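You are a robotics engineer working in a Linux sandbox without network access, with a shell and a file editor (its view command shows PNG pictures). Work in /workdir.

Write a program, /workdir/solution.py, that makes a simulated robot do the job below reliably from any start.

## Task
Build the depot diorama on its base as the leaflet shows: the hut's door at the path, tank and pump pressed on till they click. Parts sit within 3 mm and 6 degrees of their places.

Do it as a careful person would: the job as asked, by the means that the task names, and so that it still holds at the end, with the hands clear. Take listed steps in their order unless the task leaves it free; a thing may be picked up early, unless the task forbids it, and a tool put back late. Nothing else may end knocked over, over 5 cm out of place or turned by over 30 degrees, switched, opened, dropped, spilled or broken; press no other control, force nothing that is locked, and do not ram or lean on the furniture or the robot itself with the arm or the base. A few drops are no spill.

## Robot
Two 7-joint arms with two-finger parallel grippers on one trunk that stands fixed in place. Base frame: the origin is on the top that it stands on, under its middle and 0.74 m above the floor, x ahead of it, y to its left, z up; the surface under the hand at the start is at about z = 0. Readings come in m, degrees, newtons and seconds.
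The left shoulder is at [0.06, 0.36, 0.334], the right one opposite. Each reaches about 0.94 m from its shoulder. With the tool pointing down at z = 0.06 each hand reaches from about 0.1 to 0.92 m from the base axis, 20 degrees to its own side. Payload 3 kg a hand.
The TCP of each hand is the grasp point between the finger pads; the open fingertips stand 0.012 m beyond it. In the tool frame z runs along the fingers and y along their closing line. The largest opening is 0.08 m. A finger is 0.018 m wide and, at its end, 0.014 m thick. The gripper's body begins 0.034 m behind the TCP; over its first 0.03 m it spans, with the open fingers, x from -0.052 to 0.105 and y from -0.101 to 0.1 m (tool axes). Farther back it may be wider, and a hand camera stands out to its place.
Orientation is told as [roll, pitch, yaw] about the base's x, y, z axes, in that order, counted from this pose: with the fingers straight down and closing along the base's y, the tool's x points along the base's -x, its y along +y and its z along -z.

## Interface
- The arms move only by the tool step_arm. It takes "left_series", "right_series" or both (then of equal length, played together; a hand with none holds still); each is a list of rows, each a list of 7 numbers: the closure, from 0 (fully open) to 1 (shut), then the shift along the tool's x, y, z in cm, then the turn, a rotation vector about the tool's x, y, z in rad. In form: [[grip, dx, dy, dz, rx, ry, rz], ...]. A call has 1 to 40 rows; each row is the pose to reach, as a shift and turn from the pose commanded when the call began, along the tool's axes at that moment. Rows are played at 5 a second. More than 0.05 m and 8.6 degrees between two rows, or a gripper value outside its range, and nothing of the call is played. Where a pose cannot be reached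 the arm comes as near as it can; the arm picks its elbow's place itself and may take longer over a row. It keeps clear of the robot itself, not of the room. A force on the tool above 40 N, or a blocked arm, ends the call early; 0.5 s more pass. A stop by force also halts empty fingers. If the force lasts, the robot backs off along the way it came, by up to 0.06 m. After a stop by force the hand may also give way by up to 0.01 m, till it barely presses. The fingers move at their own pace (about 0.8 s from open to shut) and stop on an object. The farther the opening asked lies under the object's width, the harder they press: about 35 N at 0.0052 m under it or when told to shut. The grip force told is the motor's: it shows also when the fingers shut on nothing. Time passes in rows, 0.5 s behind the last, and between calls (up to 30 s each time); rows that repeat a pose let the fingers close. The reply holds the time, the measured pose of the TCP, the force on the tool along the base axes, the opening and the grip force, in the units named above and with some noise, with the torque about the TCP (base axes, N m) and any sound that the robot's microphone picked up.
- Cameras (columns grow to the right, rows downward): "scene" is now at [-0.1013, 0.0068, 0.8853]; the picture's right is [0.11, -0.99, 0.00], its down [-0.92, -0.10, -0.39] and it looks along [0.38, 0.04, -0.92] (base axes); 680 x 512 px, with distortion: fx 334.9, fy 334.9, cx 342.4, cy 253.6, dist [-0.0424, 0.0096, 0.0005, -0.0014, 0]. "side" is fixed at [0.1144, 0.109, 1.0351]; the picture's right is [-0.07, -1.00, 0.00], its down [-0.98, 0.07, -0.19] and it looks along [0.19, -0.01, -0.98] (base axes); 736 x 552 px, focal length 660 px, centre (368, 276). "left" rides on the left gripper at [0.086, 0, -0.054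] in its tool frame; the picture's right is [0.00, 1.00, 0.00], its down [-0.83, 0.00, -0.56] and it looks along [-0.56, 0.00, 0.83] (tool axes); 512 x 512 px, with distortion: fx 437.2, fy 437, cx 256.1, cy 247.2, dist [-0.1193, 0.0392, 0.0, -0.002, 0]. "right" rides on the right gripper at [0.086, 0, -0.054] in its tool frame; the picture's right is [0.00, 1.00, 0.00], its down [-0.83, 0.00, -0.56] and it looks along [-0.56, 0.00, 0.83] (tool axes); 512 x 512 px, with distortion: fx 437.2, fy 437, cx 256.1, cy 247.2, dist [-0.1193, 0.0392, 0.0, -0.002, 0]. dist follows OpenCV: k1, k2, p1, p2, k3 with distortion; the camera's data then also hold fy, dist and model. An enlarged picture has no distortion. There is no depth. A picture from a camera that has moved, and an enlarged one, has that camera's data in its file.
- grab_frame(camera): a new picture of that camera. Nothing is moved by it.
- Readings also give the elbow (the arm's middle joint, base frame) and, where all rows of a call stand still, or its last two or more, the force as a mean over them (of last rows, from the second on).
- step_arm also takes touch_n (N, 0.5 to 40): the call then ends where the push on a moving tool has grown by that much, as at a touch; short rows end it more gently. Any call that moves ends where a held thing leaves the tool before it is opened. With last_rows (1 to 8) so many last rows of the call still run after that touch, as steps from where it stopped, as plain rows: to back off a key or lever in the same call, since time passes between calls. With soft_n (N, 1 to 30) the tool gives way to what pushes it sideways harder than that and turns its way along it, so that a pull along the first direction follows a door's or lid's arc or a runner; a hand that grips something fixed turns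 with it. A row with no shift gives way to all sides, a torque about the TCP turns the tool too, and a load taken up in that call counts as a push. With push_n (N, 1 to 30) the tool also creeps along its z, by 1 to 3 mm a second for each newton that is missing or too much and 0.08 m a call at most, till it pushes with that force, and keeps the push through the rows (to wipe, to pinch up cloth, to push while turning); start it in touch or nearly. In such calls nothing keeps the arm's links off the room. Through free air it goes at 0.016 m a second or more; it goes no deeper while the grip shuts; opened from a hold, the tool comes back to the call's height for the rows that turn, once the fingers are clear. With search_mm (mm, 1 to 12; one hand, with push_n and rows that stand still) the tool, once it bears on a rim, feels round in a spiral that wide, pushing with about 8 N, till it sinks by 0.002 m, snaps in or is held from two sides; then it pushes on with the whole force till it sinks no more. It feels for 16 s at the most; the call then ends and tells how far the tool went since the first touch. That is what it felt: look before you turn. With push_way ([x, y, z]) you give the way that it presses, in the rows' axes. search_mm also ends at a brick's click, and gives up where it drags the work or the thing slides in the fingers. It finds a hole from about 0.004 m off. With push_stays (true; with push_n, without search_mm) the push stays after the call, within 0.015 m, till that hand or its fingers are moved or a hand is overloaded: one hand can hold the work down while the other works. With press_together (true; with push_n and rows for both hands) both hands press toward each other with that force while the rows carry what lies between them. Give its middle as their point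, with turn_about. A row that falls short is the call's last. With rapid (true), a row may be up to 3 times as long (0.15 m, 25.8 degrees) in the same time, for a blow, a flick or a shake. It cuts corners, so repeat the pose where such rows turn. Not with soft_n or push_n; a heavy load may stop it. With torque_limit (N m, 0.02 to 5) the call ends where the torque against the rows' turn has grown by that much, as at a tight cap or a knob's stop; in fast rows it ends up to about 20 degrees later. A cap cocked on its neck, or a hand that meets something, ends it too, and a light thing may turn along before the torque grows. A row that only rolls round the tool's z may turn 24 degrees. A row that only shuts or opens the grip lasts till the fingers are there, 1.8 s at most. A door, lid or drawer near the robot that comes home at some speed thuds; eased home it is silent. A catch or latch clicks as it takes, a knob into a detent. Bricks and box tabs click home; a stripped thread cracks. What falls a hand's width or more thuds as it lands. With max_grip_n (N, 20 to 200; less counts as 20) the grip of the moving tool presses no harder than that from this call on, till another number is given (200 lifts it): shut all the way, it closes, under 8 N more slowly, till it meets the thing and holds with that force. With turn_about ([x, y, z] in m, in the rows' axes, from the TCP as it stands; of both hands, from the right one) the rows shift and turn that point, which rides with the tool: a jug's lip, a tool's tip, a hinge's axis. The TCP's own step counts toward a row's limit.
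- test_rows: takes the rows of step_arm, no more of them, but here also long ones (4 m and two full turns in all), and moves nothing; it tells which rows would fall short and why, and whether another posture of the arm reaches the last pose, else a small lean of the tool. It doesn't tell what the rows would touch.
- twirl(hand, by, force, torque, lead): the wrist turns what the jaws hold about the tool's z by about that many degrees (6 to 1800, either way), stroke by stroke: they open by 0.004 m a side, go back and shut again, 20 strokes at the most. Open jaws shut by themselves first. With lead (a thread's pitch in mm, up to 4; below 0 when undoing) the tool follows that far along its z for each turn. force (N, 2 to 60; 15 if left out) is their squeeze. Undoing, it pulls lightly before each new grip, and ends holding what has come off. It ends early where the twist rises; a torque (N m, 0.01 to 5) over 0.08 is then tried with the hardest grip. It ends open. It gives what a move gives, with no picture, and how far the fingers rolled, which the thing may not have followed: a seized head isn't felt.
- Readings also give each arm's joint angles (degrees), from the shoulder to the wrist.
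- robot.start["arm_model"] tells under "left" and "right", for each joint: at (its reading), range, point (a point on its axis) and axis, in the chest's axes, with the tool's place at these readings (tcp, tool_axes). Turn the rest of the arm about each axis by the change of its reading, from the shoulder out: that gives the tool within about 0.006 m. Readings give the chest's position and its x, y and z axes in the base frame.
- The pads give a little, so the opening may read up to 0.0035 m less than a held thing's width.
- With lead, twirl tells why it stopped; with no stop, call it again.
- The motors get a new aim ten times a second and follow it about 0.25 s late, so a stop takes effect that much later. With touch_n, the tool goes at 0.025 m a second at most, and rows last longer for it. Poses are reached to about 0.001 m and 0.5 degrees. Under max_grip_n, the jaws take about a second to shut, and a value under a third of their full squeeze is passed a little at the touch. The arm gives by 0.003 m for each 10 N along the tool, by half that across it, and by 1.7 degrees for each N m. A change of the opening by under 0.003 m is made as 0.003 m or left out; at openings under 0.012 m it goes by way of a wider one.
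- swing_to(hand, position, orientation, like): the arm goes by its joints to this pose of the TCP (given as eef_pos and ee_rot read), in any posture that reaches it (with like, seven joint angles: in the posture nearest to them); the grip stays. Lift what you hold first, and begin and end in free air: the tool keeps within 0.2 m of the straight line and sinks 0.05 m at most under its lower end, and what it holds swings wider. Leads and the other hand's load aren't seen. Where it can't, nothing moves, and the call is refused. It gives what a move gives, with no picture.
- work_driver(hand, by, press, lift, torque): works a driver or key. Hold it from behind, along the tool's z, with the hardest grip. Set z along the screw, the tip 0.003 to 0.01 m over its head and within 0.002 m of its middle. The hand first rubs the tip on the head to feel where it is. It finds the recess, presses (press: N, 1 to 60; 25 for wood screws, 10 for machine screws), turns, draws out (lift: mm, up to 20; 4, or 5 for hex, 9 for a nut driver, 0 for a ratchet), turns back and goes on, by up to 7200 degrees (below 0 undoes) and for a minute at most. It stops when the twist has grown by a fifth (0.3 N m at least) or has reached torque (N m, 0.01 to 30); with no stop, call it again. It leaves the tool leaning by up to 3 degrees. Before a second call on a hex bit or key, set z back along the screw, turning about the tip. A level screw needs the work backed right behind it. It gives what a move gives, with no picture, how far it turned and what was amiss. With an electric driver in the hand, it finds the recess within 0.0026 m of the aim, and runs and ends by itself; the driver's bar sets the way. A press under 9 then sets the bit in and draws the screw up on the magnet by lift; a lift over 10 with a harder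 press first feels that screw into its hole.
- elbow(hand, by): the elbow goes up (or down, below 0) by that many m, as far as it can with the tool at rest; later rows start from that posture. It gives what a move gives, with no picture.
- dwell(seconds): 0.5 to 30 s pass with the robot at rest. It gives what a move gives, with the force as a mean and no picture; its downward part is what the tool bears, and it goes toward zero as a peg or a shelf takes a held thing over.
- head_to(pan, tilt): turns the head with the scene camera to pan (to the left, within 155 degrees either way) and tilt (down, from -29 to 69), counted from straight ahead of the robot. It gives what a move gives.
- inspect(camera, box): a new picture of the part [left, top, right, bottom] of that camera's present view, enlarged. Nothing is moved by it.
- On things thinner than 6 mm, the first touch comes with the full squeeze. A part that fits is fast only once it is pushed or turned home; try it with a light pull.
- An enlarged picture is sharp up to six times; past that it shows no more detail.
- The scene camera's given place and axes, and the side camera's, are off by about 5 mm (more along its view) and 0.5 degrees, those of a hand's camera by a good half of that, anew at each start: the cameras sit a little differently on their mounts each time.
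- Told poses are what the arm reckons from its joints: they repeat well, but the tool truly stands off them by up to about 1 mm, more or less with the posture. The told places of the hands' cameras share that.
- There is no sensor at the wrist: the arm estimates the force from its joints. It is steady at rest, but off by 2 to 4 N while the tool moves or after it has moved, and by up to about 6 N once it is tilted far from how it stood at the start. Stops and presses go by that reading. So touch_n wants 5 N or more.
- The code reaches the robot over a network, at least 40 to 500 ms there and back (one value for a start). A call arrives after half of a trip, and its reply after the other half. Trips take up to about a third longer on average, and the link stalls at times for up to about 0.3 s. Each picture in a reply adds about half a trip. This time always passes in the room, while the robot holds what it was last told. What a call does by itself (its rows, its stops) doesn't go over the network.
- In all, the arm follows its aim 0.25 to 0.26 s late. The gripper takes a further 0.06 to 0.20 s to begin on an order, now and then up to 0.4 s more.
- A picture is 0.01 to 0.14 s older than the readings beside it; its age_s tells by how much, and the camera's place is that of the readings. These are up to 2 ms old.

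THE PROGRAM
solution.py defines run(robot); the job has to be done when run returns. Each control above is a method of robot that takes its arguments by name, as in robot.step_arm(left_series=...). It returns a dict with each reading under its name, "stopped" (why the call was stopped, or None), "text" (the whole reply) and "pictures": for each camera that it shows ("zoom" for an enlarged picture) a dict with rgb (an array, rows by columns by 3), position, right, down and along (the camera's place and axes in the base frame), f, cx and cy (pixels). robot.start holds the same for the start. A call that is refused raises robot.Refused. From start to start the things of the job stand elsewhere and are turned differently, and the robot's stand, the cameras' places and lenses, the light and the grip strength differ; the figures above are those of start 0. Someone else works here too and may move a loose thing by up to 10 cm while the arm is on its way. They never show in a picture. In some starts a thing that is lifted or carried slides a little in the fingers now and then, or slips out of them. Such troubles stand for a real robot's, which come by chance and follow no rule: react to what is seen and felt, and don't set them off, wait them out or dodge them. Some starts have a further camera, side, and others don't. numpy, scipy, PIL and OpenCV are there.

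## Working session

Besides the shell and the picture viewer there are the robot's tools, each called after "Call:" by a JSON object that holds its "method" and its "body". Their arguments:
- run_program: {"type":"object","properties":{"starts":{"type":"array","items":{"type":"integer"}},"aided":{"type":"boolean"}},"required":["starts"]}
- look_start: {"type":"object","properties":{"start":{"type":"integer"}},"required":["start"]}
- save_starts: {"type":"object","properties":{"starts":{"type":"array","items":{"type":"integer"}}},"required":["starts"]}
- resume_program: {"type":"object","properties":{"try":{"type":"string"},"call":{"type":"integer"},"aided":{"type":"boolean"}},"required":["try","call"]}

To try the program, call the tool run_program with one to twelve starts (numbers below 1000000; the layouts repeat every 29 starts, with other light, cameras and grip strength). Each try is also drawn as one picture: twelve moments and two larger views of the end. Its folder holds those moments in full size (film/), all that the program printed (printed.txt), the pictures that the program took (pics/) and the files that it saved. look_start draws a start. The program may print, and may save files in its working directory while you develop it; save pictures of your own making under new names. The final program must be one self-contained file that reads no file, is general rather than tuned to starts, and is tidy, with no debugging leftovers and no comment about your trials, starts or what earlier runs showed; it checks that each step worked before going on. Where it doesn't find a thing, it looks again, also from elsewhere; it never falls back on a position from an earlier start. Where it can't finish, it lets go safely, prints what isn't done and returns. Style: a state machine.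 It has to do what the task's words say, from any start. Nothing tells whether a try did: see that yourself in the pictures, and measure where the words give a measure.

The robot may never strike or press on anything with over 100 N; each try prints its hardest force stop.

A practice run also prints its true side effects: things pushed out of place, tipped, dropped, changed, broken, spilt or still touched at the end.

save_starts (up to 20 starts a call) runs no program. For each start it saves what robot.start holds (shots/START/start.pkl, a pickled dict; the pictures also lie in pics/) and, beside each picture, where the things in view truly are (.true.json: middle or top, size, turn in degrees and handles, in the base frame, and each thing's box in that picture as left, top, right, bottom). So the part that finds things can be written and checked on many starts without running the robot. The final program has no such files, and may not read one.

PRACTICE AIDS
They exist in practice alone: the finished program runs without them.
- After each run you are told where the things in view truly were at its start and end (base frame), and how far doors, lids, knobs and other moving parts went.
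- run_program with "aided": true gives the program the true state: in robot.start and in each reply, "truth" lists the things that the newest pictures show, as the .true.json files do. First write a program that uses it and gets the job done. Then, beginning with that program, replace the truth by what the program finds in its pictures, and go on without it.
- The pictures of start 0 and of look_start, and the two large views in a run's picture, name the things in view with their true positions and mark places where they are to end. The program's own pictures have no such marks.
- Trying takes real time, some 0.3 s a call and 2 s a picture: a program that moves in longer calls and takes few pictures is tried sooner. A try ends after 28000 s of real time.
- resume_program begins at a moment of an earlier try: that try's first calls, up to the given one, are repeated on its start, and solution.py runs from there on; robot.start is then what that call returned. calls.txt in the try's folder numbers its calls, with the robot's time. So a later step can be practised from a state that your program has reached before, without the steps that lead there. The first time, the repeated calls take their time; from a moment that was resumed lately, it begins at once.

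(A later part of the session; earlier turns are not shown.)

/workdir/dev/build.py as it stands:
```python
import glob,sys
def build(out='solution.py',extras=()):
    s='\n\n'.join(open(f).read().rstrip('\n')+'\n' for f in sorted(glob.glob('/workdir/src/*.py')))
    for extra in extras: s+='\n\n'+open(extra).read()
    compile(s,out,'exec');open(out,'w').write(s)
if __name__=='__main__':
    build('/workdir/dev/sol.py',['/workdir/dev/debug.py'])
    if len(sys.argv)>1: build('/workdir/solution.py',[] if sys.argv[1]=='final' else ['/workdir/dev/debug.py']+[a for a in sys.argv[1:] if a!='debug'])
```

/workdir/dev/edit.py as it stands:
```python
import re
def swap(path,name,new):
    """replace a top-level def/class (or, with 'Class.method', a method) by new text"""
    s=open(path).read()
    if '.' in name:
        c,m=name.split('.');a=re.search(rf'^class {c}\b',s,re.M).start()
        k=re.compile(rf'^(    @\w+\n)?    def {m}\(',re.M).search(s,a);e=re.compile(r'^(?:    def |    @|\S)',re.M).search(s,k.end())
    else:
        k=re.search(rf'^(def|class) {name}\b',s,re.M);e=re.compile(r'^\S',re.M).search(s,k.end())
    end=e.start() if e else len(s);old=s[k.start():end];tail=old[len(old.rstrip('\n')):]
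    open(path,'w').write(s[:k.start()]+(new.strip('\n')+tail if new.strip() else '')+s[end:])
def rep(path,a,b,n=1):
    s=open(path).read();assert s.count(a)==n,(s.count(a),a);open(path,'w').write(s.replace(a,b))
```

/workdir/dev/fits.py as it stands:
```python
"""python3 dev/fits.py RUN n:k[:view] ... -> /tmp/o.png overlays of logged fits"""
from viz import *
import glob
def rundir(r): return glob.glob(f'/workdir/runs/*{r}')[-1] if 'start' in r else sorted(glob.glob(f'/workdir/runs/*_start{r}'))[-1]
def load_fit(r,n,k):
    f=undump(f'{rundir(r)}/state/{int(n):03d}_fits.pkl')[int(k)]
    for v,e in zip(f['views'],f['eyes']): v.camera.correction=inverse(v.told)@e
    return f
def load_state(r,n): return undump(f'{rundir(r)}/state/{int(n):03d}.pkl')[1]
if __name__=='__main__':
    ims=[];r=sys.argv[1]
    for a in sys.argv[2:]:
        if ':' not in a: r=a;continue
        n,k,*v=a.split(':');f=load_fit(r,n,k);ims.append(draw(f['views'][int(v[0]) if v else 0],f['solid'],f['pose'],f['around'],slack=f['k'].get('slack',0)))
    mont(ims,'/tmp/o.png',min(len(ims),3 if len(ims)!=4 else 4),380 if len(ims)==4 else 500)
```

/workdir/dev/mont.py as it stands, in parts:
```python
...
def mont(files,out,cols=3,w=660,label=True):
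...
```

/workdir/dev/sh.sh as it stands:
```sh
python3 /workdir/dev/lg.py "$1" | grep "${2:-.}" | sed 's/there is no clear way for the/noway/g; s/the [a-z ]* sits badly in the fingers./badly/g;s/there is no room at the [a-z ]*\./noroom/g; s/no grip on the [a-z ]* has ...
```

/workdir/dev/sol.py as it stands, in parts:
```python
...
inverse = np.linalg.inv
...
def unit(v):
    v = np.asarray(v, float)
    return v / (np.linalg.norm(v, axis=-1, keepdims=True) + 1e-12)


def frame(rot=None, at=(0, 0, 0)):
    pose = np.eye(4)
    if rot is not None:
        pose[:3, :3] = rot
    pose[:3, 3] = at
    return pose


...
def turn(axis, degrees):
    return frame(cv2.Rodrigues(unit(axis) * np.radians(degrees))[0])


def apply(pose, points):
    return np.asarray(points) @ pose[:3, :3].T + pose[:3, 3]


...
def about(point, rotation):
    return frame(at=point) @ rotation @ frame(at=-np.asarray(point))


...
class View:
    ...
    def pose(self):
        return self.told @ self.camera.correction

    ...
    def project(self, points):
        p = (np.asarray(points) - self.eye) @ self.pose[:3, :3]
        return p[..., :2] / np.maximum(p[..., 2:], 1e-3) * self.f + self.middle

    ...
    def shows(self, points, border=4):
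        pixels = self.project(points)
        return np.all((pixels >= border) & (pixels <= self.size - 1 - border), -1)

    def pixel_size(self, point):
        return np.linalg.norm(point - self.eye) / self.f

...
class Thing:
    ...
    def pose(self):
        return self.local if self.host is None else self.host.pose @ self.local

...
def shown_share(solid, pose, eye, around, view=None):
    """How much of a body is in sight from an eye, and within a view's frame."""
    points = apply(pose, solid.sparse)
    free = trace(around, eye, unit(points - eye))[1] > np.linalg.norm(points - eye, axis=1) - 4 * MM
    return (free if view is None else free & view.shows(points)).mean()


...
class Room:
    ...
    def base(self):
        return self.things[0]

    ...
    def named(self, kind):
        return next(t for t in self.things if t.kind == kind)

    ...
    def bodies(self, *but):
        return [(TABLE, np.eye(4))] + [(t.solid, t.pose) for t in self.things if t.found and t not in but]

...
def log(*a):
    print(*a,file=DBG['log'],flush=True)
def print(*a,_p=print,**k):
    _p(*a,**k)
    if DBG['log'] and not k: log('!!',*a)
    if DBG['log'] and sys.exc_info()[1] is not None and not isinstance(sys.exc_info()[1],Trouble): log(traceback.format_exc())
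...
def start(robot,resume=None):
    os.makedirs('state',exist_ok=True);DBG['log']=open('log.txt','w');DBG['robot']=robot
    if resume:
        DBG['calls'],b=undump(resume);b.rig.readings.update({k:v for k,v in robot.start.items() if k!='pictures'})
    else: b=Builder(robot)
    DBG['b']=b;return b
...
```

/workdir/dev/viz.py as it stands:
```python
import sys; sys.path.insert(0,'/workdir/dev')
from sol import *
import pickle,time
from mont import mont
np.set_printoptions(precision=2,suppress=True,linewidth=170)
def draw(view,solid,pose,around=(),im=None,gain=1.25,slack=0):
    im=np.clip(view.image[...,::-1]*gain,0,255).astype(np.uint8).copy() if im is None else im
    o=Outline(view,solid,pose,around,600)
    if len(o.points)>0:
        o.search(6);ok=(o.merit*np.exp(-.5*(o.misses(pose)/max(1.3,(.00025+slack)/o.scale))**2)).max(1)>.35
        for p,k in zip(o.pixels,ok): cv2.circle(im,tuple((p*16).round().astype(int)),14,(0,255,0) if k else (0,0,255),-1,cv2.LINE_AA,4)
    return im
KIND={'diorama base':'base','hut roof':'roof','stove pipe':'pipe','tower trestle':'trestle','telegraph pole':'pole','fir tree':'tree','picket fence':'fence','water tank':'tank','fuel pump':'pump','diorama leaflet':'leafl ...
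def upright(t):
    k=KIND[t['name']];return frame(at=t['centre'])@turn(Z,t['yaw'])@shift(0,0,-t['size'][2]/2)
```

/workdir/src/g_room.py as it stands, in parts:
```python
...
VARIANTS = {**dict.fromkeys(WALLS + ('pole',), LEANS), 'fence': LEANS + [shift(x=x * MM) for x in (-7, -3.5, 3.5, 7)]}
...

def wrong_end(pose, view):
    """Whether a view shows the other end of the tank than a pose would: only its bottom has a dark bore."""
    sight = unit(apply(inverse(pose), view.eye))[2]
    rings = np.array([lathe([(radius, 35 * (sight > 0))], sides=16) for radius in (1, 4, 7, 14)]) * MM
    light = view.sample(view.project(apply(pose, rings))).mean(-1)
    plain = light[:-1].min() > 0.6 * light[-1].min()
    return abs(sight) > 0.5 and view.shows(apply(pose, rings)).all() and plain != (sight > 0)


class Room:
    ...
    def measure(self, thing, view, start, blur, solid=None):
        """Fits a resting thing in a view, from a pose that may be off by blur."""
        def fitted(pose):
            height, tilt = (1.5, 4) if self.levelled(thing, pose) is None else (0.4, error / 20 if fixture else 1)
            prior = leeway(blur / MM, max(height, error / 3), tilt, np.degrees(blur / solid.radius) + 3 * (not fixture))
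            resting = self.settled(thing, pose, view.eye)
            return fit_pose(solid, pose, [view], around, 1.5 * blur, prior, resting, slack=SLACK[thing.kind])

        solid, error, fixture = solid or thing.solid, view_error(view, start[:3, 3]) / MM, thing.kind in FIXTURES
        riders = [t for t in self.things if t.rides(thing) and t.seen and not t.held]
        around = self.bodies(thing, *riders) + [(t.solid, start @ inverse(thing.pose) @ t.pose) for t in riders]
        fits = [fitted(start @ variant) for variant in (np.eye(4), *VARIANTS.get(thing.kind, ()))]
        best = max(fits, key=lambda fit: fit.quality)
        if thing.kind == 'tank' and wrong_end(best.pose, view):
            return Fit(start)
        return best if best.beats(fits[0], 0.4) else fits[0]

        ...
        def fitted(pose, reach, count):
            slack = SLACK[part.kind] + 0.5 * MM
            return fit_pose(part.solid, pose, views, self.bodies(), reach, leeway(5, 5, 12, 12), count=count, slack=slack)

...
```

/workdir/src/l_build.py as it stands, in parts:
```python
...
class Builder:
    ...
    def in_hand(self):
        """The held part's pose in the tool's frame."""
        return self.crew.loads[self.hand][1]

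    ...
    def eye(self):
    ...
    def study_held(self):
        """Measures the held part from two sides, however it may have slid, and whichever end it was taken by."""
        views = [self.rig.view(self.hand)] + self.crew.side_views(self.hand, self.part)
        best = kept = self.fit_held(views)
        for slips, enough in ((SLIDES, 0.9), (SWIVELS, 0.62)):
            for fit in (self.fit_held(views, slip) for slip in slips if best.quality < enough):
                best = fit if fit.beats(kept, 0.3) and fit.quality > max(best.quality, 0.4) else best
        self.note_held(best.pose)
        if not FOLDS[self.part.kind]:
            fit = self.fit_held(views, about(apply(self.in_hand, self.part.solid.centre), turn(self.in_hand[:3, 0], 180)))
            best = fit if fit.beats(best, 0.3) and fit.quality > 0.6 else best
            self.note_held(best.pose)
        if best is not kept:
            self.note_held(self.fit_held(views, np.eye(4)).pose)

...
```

Call:
{"method": "run_program", "body": {"starts": [18,24,27,33,40,37,38]}}

```text
start 18: the program ran to its end; ended at 809 s after 489 calls; force stops 0; side effects: none; picture: runs/026_start18/film.png
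truly, at the start (base frame, m): diorama base middle [0.376, 0.297, 0.034], turned -88.0 degrees; door wall middle [0.317, 0.556, 0.036], turned -94.0 degrees; window wall middle [0.42, 0.55, 0.036], turned -94.0 degrees; end wall middle [0.265, 0.56, 0.036], turned -94.0 degrees; end wall middle [0.368, 0.553, 0.036], turned -94.0 degrees; stove pipe middle [0.314, -0.118, 0.006], turned -169.0 degrees; tower trestle middle [0.462, -0.113, 0.048], turned -13.0 degrees; telegraph pole middle [0.455, 0.087, 0.078], turned -88.0 degrees; fir tree middle [0.546, 0.013, 0.063], turned 61.0 degrees; picket fence middle [0.212, 0.064, 0.033], turned -88.0 degrees; picket fence middle [0.272, 0.066, 0.033], turned -88.0 degrees; water tank middle [0.325, 0.067, 0.029], turned 137.0 degrees; fuel pump middle [0.241, -0.038, 0.017], turned -109.0 degrees; hut parts board middle [0.295, 0.558, 0.011], turned -94.0 degrees; diorama leaflet middle [0.612, 0.279, 0.133], turned -89.0 degrees; yard parts board middle [0.335, 0.03, 0.012], turned -88.0 degrees
truly, at the end (base frame, m): diorama base middle [0.376, 0.297, 0.034], turned -88.0 degrees; door wall middle [0.381, 0.36, 0.052], turned 92.0 degrees; window wall middle [0.449, 0.362, 0.052], turned -88.0 degrees; end wall middle [0.413, 0.411, 0.052], turned -178.0 degrees; end wall middle [0.417, 0.311, 0.052], turned -178.0 degrees; hut roof middle [0.415, 0.36, 0.097], turned 92.0 degrees; stove pipe middle [0.415, 0.36, 0.128], turned -133.0 degrees; tower trestle middle [0.434, 0.238, 0.058], turned 93.0 degrees; telegraph pole middle [0.337, 0.412, 0.08], turned 93.0 degrees; fir tree middle [0.374, 0.193, 0.073], turned -123.0 degrees; picket fence middle [0.294, 0.292, 0.035], turned -88.0 degrees; picket fence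 middle [0.298, 0.202, 0.035], turned -88.0 degrees; water tank middle [0.434, 0.238, 0.115], turned -53.0 degrees; fuel pump middle [0.349, 0.268, 0.05], turned -95.0 degrees
Could not grip it and lift it: the pump did not come up.
The diorama is built.

start 24: the program ran to its end; ended at 1207 s after 595 calls; force stops 0; side effects: none; picture: runs/026_start24/film.png
truly, at the start (base frame, m): diorama base middle [0.334, 0.182, 0.034], turned -83.0 degrees; door wall middle [0.327, 0.455, 0.036], turned -86.0 degrees; window wall middle [0.431, 0.461, 0.036], turned -86.0 degrees; end wall middle [0.275, 0.451, 0.036], turned -86.0 degrees; end wall middle [0.379, 0.458, 0.036], turned -86.0 degrees; hut roof middle [0.164, 0.49, 0.032], turned -172.0 degrees; stove pipe middle [0.281, -0.012, 0.029], turned 9.0 degrees; tower trestle middle [0.367, -0.009, 0.056], turned -117.0 degrees; telegraph pole middle [0.493, -0.027, 0.078], turned -85.0 degrees; fir tree middle [0.599, -0.088, 0.063], turned -35.0 degrees; picket fence middle [0.251, -0.061, 0.033], turned -85.0 degrees; picket fence middle [0.31, -0.056, 0.033], turned -85.0 degrees; water tank middle [0.405, -0.112, 0.029], turned 31.0 degrees; fuel pump middle [0.344, -0.077, 0.017], turned -10.0 degrees; diorama leaflet middle [0.613, 0.332, 0.133], turned -87.0 degrees; hut parts board middle [0.305, 0.453, 0.011], turned -86.0 degrees
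truly, at the end (base frame, m): diorama base middle [0.334, 0.182, 0.034], turned -83.0 degrees; door wall middle [0.334, 0.244, 0.052], turned -83.0 degrees; window wall middle [0.402, 0.253, 0.052], turned -83.0 degrees; end wall middle [0.361, 0.298, 0.052], turned -173.0 degrees; end wall middle [0.374, 0.199, 0.052], turned 7.0 degrees; hut roof middle [0.368, 0.249, 0.097], turned 97.0 degrees; stove pipe middle [0.368, 0.249, 0.128], turned 44.0 degrees; tower trestle middle [0.398, 0.127, 0.058], turned 8.0 degrees; telegraph pole middle [0.286, 0.293, 0.08], turned -82.0 degrees; fir tree middle [0.341, 0.078, 0.073], turned -140.0 degrees; picket fence middle [0.253, 0.17, 0.035], turned 97.0 degrees; picket fence middle [0.264, 0.08, 0.035], turned -82.0 degrees; water tank middle [0.398, 0.127, 0.115], turned -102.0 degrees; fuel pump middle [0.31, 0.15, 0.05], turned -58.0 degrees
Could not go to the part and check that it is still there: the end wall is gone from its place.
Could not grip it and lift it: the door wall did not come up.
The diorama is built.

start 27: the program ran to its end; ended at 833 s after 514 calls; force stops 0; side effects: none; picture: runs/026_start27/film.png
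truly, at the start (base frame, m): diorama base middle [0.388, 0.484, 0.034], turned -94.0 degrees; door wall middle [0.409, 0.75, 0.036], turned -98.0 degrees; window wall middle [0.512, 0.735, 0.036], turned -98.0 degrees; end wall middle [0.357, 0.757, 0.036], turned -98.0 degrees; end wall middle [0.46, 0.742, 0.036], turned -98.0 degrees; hut roof middle [0.135, 0.508, 0.024], turned -52.0 degrees; stove pipe middle [0.301, 0.253, 0.029], turned 89.0 degrees; tower trestle middle [0.402, 0.211, 0.056], turned -119.0 degrees; telegraph pole middle [0.456, 0.229, 0.078], turned -92.0 degrees; fir tree middle [0.182, 0.103, 0.071], turned 72.0 degrees; picket fence middle [0.212, 0.223, 0.033], turned -92.0 degrees; picket fence middle [0.272, 0.221, 0.033], turned -92.0 degrees; water tank middle [0.351, 0.102, 0.029], turned 29.0 degrees; fuel pump middle [0.254, 0.123, 0.017], turned 50.0 degrees; nose case middle [0.414, -0.106, 0.024], turned -96.0 degrees; diorama leaflet middle [0.631, 0.434, 0.133], turned -95.0 degrees
truly, at the end (base frame, m): diorama base middle [0.388, 0.484, 0.034], turned -94.0 degrees; door wall middle [0.4, 0.545, 0.052], turned -94.0 degrees; window wall middle [0.468, 0.541, 0.052], turned 86.0 degrees; end wall middle [0.437, 0.593, 0.052], turned -4.0 degrees; end wall middle [0.43, 0.493, 0.052], turned 176.0 degrees; hut roof middle [0.434, 0.542, 0.097], turned 86.0 degrees; stove pipe middle [0.435, 0.542, 0.128], turned -23.0 degrees; tower trestle middle [0.439, 0.418, 0.058], turned -94.0 degrees; telegraph pole middle [0.362, 0.602, 0.08], turned -94.0 degrees; fir tree middle [0.375, 0.381, 0.073], turned 88.0 degrees; picket fence middle [0.306, 0.488, 0.035], turned -94.0 degrees; picket fence middle [0.3, 0.398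, 0.035], turned -94.0 degrees; water tank middle [0.439, 0.418, 0.115], turned 120.0 degrees; fuel pump middle [0.358, 0.458, 0.05], turned 92.0 degrees
The diorama is built.

start 33: the program ran to its end; ended at 825 s after 522 calls; force stops 0; side effects: none; picture: runs/026_start33/film.png
truly, at the start (base frame, m): diorama base middle [0.357, 0.032, 0.034], turned -92.0 degrees; door wall middle [0.343, 0.321, 0.036], turned -98.0 degrees; window wall middle [0.446, 0.307, 0.036], turned -98.0 degrees; end wall middle [0.292, 0.328, 0.036], turned -98.0 degrees; end wall middle [0.395, 0.314, 0.036], turned -98.0 degrees; hut roof middle [0.134, 0.059, 0.024], turned 97.0 degrees; stove pipe middle [0.101, -0.225, 0.006], turned -30.0 degrees; tower trestle middle [0.392, -0.364, 0.048], turned 80.0 degrees; telegraph pole middle [0.479, -0.185, 0.078], turned -94.0 degrees; fir tree middle [0.574, -0.339, 0.063], turned -179.0 degrees; picket fence middle [0.234, -0.181, 0.033], turned -94.0 degrees; picket fence middle [0.294, -0.186, 0.033], turned -94.0 degrees; water tank middle [0.408, -0.213, 0.029], turned -66.0 degrees; fuel pump middle [0.269, -0.266, 0.017], turned 122.0 degrees; diorama leaflet middle [0.638, 0.016, 0.133], turned -94.0 degrees; nose case middle [0.422, -0.537, 0.024], turned -94.0 degrees
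truly, at the end (base frame, m): diorama base middle [0.357, 0.031, 0.034], turned -91.0 degrees; door wall middle [0.366, 0.093, 0.052], turned 88.0 degrees; window wall middle [0.434, 0.091, 0.052], turned -92.0 degrees; end wall middle [0.402, 0.142, 0.052], turned -2.0 degrees; end wall middle [0.399, 0.042, 0.052], turned -2.0 degrees; hut roof middle [0.401, 0.092, 0.097], turned -92.0 degrees; stove pipe middle [0.401, 0.091, 0.128], turned -17.0 degrees; tower trestle middle [0.411, -0.033, 0.058], turned 178.0 degrees; telegraph pole middle [0.326, 0.148, 0.08], turned -92.0 degrees; fir tree middle [0.348, -0.073, 0.073], turned 48.0 degrees; picket fence middle [0.275, 0.031, 0.035], turned -91.0 degrees; picket fence middle [0.272, -0.059, 0.035], turned -91.0 degrees; water tank middle [0.411, -0.033, 0.115], turned -77.0 degrees; fuel pump middle [0.328, 0.004, 0.05], turned 111.0 degrees
The diorama is built.

start 40: the program ran to its end; ended at 1240 s after 702 calls; force stops 1, the hardest at 40 N; side effects: none; picture: runs/026_start40/film.png
truly, at the start (base frame, m): diorama base middle [0.27, 0.298, 0.034], turned -92.0 degrees; door wall middle [0.298, 0.592, 0.036], turned -88.0 degrees; window wall middle [0.402, 0.596, 0.036], turned -88.0 degrees; end wall middle [0.246, 0.59, 0.036], turned -88.0 degrees; end wall middle [0.35, 0.594, 0.036], turned -88.0 degrees; hut roof middle [0.097, 0.537, 0.029], turned -14.0 degrees; stove pipe middle [0.195, -0.133, 0.006], turned -169.0 degrees; tower trestle middle [0.108, 0.088, 0.048], turned 99.0 degrees; telegraph pole middle [0.447, 0.107, 0.078], turned -85.0 degrees; fir tree middle [0.458, -0.017, 0.071], turned 19.0 degrees; picket fence middle [0.205, 0.072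, 0.033], turned -85.0 degrees; picket fence middle [0.265, 0.077, 0.033], turned -85.0 degrees; water tank middle [0.325, -0.027, 0.029], turned 179.0 degrees; fuel pump middle [0.225, -0.039, 0.017], turned 108.0 degrees; hut parts board middle [0.276, 0.591, 0.011], turned -88.0 degrees; diorama leaflet middle [0.567, 0.377, 0.133], turned -85.0 degrees
truly, at the end (base frame, m): diorama base middle [0.29, 0.319, 0.034], turned -75.0 degrees; door wall middle [0.281, 0.381, 0.052], turned -74.0 degrees; window wall middle [0.347, 0.399, 0.052], turned 106.0 degrees; end wall middle [0.301, 0.438, 0.052], turned -165.0 degrees; end wall middle [0.328, 0.341, 0.052], turned -165.0 degrees; hut roof middle [0.314, 0.39, 0.097], turned -74.0 degrees; stove pipe middle [0.314, 0.39, 0.128], turned 122.0 degrees; tower trestle middle [0.361, 0.274, 0.058], turned 105.0 degrees; telegraph pole middle [0.226, 0.421, 0.08], turned 106.0 degrees; fir tree middle [0.312, 0.217, 0.073], turned -72.0 degrees; picket fence middle [0.212, 0.295, 0.035], turned -74.0 degrees; picket fence middle [0.236, 0.209, 0.035], turned 106.0 degrees; water tank middle [0.361, 0.274, 0.115], turned 37.0 degrees; fuel pump middle [0.271, 0.284, 0.05], turned 23.0 degrees
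Could not line it up with its seat: the end wall may have slid in the fingers.
Could not bring it to its goal: stopped (left hand): the held thing left the tool; the commanded pose is now the measured one.
Could not grip it and lift it: the fingers did not close on the door wall.
The diorama is built.

start 37: the program ran to its end; ended at 1065 s after 562 calls; force stops 0; side effects: none; picture: runs/026_start37/film.png
truly, at the start (base frame, m): diorama base middle [0.38, 0.065, 0.034], turned -92.0 degrees; door wall middle [0.345, 0.318, 0.036], turned -89.0 degrees; window wall middle [0.449, 0.32, 0.036], turned -89.0 degrees; end wall middle [0.293, 0.317, 0.036], turned -89.0 degrees; end wall middle [0.397, 0.319, 0.036], turned -89.0 degrees; hut roof middle [0.096, 0.217, 0.024], turned 48.0 degrees; stove pipe middle [0.536, -0.264, 0.006], turned 162.0 degrees; tower trestle middle [0.588, -0.208, 0.048], turned -90.0 degrees; telegraph pole middle [0.412, -0.162, 0.078], turned -85.0 degrees; fir tree middle [0.327, -0.17, 0.071], turned -88.0 degrees; picket fence middle [0.17, -0.195, 0.033], turned -85.0 degrees; picket fence middle [0.23, -0.191, 0.033], turned -85.0 degrees; water tank middle [0.319, -0.261, 0.029], turned -100.0 degrees; fuel pump middle [0.237, -0.28, 0.034], turned -85.0 degrees; diorama leaflet middle [0.637, 0.062, 0.133], turned -88.0 degrees; propeller middle [0.358, -0.428, 0.016], turned 0.0 degrees
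truly, at the end (base frame, m): diorama base middle [0.38, 0.065, 0.034], turned -92.0 degrees; door wall middle [0.39, 0.127, 0.052], turned -92.0 degrees; window wall middle [0.457, 0.125, 0.052], turned -92.0 degrees; end wall middle [0.425, 0.176, 0.052], turned 178.0 degrees; end wall middle [0.422, 0.076, 0.052], turned 178.0 degrees; hut roof middle [0.423, 0.126, 0.097], turned -92.0 degrees; stove pipe middle [0.423, 0.126, 0.128], turned -23.0 degrees; tower trestle middle [0.434, 0.002, 0.058], turned -91.0 degrees; telegraph pole middle [0.349, 0.182, 0.08], turned -92.0 degrees; fir tree middle [0.371, -0.039, 0.073], turned -75.0 degrees; picket fence middle [0.298, 0.065, 0.035], turned 89.0 degrees; picket fence middle [0.295, -0.025, 0.035], turned -91.0 degrees; water tank middle [0.434, 0.002, 0.115], turned -106.0 degrees; fuel pump middle [0.351, 0.038, 0.05], turned 100.0 degrees
Could not go to the part and check that it is still there: the roof has been moved.
Could not see the part and the base from near by: the pipe is not where it was seen.
Could not grip it and lift it: the fence did not come up.
Could not see the part and the base from near by: the fence is not where it was seen.
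Could not see the part and the base from near by: the fence is not where it was seen.
The diorama is built.

start 38: the program ran to its end; ended at 806 s after 479 calls; force stops 0; side effects: none; picture: runs/026_start38/film.png
truly, at the start (base frame, m): diorama base middle [0.398, 0.073, 0.034], turned -92.0 degrees; door wall middle [0.359, 0.324, 0.036], turned -88.0 degrees; window wall middle [0.463, 0.328, 0.036], turned -88.0 degrees; end wall middle [0.307, 0.323, 0.036], turned -88.0 degrees; end wall middle [0.411, 0.326, 0.036], turned -88.0 degrees; hut roof middle [0.235, 0.39, 0.032], turned 176.0 degrees; stove pipe middle [0.239, 0.054, 0.006], turned -64.0 degrees; tower trestle middle [0.063, -0.107, 0.048], turned -125.0 degrees; telegraph pole middle [0.492, -0.161, 0.078], turned -85.0 degrees; fir tree middle [0.638, -0.171, 0.063], turned -17.0 degrees; picket fence middle [0.251, -0.198, 0.033], turned -85.0 degrees; picket fence middle [0.311, -0.192, 0.033], turned -85.0 degrees; water tank middle [0.421, -0.297, 0.029], turned 36.0 degrees; fuel pump middle [0.334, -0.266, 0.017], turned -5.0 degrees; diorama leaflet middle [0.641, 0.113, 0.133], turned -88.0 degrees; hut parts board middle [0.337, 0.324, 0.011], turned -88.0 degrees
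truly, at the end (base frame, m): diorama base middle [0.398, 0.073, 0.034], turned -92.0 degrees; door wall middle [0.408, 0.135, 0.052], turned -92.0 degrees; window wall middle [0.476, 0.133, 0.052], turned 88.0 degrees; end wall middle [0.444, 0.184, 0.052], turned -2.0 degrees; end wall middle [0.44, 0.084, 0.052], turned -2.0 degrees; hut roof middle [0.442, 0.135, 0.097], turned 88.0 degrees; stove pipe middle [0.442, 0.135, 0.128], turned -19.0 degrees; tower trestle middle [0.452, 0.01, 0.058], turned 178.0 degrees; telegraph pole middle [0.367, 0.19, 0.08], turned -92.0 degrees; fir tree middle [0.389, -0.03, 0.073], turned 1.0 degrees; picket fence middle [0.316, 0.073, 0.035], turned -92.0 degrees; picket fence middle [0.314, -0.016, 0.035], turned -92.0 degrees; water tank middle [0.452, 0.01, 0.115], turned -123.0 degrees; fuel pump middle [0.369, 0.046, 0.05], turned 18.0 degrees
Could not see the part and the base from near by: the tank is not where it was seen.
Could not go to the part and check that it is still there: the tank has been moved.
The diorama is built.
```

```bash
cd /workdir; rm -f /tmp/o.png; cd dev; cat > tmp1.py <<'E'
from fits import *
import re,os
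ims=[]
for r in ('026_start18','026_start24','026_start33','026_start38'):
    d='/workdir/runs/'+r;L=open(d+'/log.txt').read();best=[]
    for n in re.findall(r'\[(\d+)\] (?:CHECK|EYE|AIM|WITNESS|VERIFY) (?:pump|pole|fence|tank|trestle|pipe|door wall|roof) call',L):
        try: f=load_fit(r,n,0)
        except Exception: continue
        b=load_state(r,int(n)+1);w=b.room.named('door wall');v=f['views'][0]
        if not w.built: continue
        P=apply(w.pose,w.solid.outer);s=-unit(v.eye-w.centre)@b.room.base.pose[:3,1]
        if v.shows(P).all(): best.append((s*shown_share(w.solid,w.pose,v.eye,b.room.bodies(w)+v.screens)/v.pixel_size(w.centre),n,v,P))
    _,n,v,P=max(best,key=lambda e:e[0]);p=v.project(P);c=p.mean(0);h=np.ptp(p,axis=0).max()*.9
    ims.append(cv2.resize(cv2.getRectSubPix(np.clip(v.rgb[...,::-1]*1.3,0,255).astype(np.uint8),(int(2*h),int(2*h)),tuple(map(float,c))),(400,400),interpolation=cv2.INTER_CUBIC));print(r,n)
mont(ims,'/tmp/o.png',4,380)
E
python3 tmp1.py
```

```text
026_start18 115
026_start24 112
026_start33 60
026_start38 46
```

View /tmp/o.png

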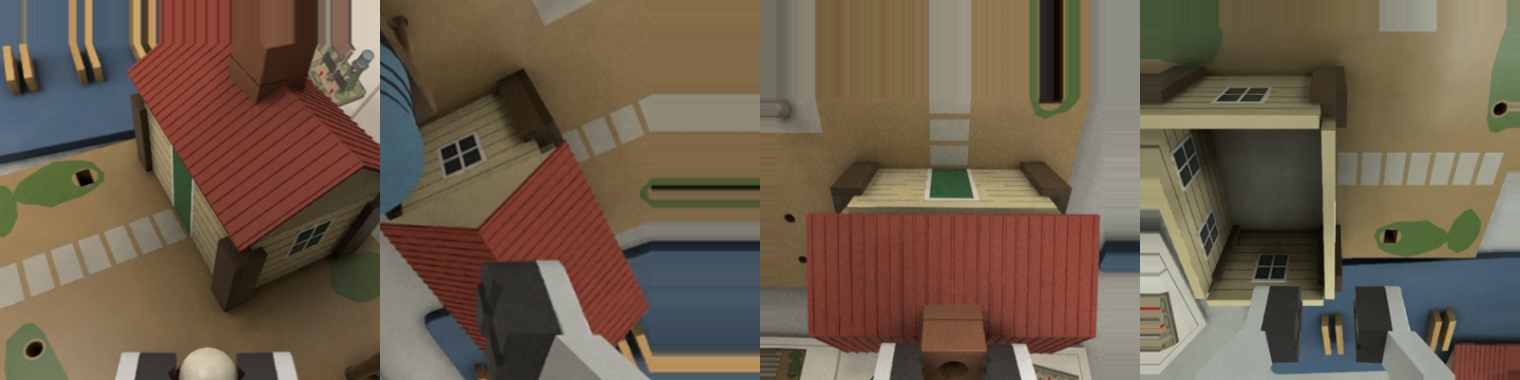

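```bash
cd /workdir/dev; rm -f /tmp/o.png; sed -i "s/('026_start18','026_start24','026_start33','026_start38')/('026_start27','026_start37','026_start40')/; s#mont(ims,'/tmp/o.png',4,380)#mont(ims,'/tmp/o.png',3,330)#" tmp1.py; python3 tmp1.py; cd ..; for s in 18 24 27 33 40 37 38; do echo == $s; W=420 sh dev/sh.sh $s '!\[\|REST\| S \|VERIFY\|PRESS' | grep -v FINISH; done; grep -n "passed its limit" runs/026_start40/log.txt | cut -c1-200
```

```text
026_start27 57
026_start37 80
026_start40 207
== 18
[79] t=364 LOCATE: r0.2/0/0 S sf0.5  [0.1 -0.3 0.5] 
[101] t=462 LOCATE: r6.7/21/30 ![104]the pump did not come up. l6.9/23/67 W[112][-0.4 0.2 -0.3] sf-0.7  [0.4 -0.2 0.3] 
== 24
[4] t=49 LOCATE: l0.7/7/7 S sf-0.9  [0.1 0. 0.7] 
[30] t=212 LOCATE: l0.9/15/15 ![32]the end wall is gone from its place. l2.3/10/7 R[38] R[38] R[38] R[38] W[40][0.5 -0. 5.8] sf0.8  [0.1 0. 0.5] 
[48] t=365 LOCATE: r2.5/24/22 ![51]the door wall did not come up. r2.2/24/23 W[59][0.8 -0.3 -0.2] sf-0.5  [0.1 -0.1 0.5] 
[176] t=1069 LOCATE: r2.7/23/22 W[182][-15.6 -0.5 6.7] sf0.2 VERIFY[187] W[187][0.1 -0.1 0.3]  [0.1 0.2 0.5] unfelt
== 27
== 33
[29] t=149 LOCATE: r0.6/0/0 S sf0.9  [0.1 0. 0.5] 
[40] t=201 LOCATE: r0.5/0/0 S sf-0.6  [0.3 0.1 1.3] 
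[65] t=315 LOCATE: l4.4/19/68 W[71][-1.4 -0. 1.4] sf-2.0 VERIFY[76] W[76][0.6 0.1 -2.]  [0.6 0.2 0.4] unfelt
== 40
[19] t=189 LOCATE: l4.4/22/23 ![25]the end wall may have slid in the fingers. W[29][-1. -0.1 1.4] sf0.7 VERIFY[34] W[34][-0.8 0.3 -1.1]  [0.6 0. 1.1] unfelt
[38] t=274 LOCATE: l3.2/24/23 W[44][-7.8 -0.7 13.9] S sf1.1  [0.5 0.2 0.8] 
[52] t=340 LOCATE: l4.4/17/15 ![56]stopped (left hand): the held thing left the tool; the comma l2.8/12/12 ![61]close on the door wall. l4.0/24/24 W[69][-1.8 -0.3 2.] REST[72] l5.8/38/38 W[79][0.2 0.1 -0.] REST[82] l5.8/1/45 OFFER[89] r3.5/46/8 W[95][-0.2 -0.3 0.] sf0.2  [0. 0.1 0.3] 
[194] t=1043 LOCATE: r5.6/37/37 W[200][0. -0.1 1.3] sf1.9 VERIFY[205] W[205][0.5 -0.1 0.1]  [0.2 -0.4 1.1] unfelt
== 37
[37] t=165 LOCATE: r0.3/1/0 S sf0.1  [0.3 0.2 0.7] 
[48] t=209 LOCATE: r2.7/15/15 ![50]moved r0.9/16/15 sf0.8  [0.7 0.7 0.4] 
[63] t=264 LOCATE: ![63]notthere r4.1/20/30 OFFER[71] l2.3/67/7 W[77][3.3 0.1 -2.8] sf-0.9  [0.5 -0.1 1.] 
[135] t=563 LOCATE: r0.5/8/8 W[141][-0.6 0.1 -0.1] S sf-0.2  [1.4 0.6 1.3] 
[160] t=688 LOCATE: l2.9/7/7 ![163]the fence did not come up. ![165]notthere ![167]notthere l3.4/23/22 sf0.8  [0.4 0.4 0.4] 
== 38
[87] t=372 LOCATE: ![87]notthere l0.3/1/0 ![91]moved l0.4/0/0 sf-0.9  [0.2 -0.2 1.1] 
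[141] t=613 LOCATE: r0.1/0/0 W[147][0. -0. 0.7] S sf-1.1  [0.8 0.1 0.6] 
1253:  215 step_arm  l [402.1  699.47  23.42] F[2.6 1.6 0.4] o0.0 rows3 T[-0.2   0.16 -0.16] stopped in row 2 (left hand): the force on the tool passed its limit at 40 N (the readings are from after t
```

View /tmp/o.png

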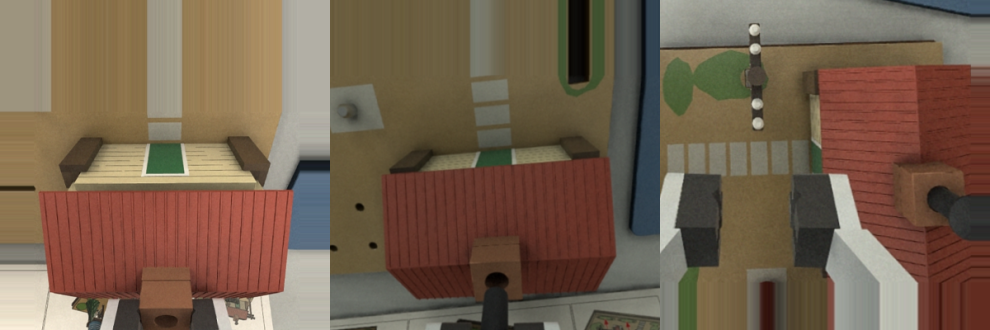

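```bash
cd /workdir && cat > dev/tmp0.py <<'E'
from edit import *
S='/workdir/src/'
rep(S+'g_room.py',"""        fits = [fitted(start @ variant) for variant in (np.eye(4), *VARIANTS.get(thing.kind, ()))]
""","""        variants = [np.eye(4), *VARIANTS.get(thing.kind, ())] + [upended(thing.solid)] * bool(abs(start[2, 2]) < 0.9)
        fits = [fitted(start @ variant) for variant in variants]
""")
rep(S+'g_room.py',"""def wrong_end(pose, view):""","""def upended(solid):
    \"\"\"The turn of a body end for end, in its own frame.\"\"\"
    return about(solid.centre, turn(Y, 180))


def wrong_end(pose, view):""")
rep(S+'l_build.py',"""about(apply(self.in_hand, self.part.solid.centre), turn(self.in_hand[:3, 0], 180)))""","""self.in_hand @ upended(self.part.solid) @ inverse(self.in_hand))""")
E
cd dev; python3 tmp0.py; python3 build.py debug
```

```text
(no output)
```

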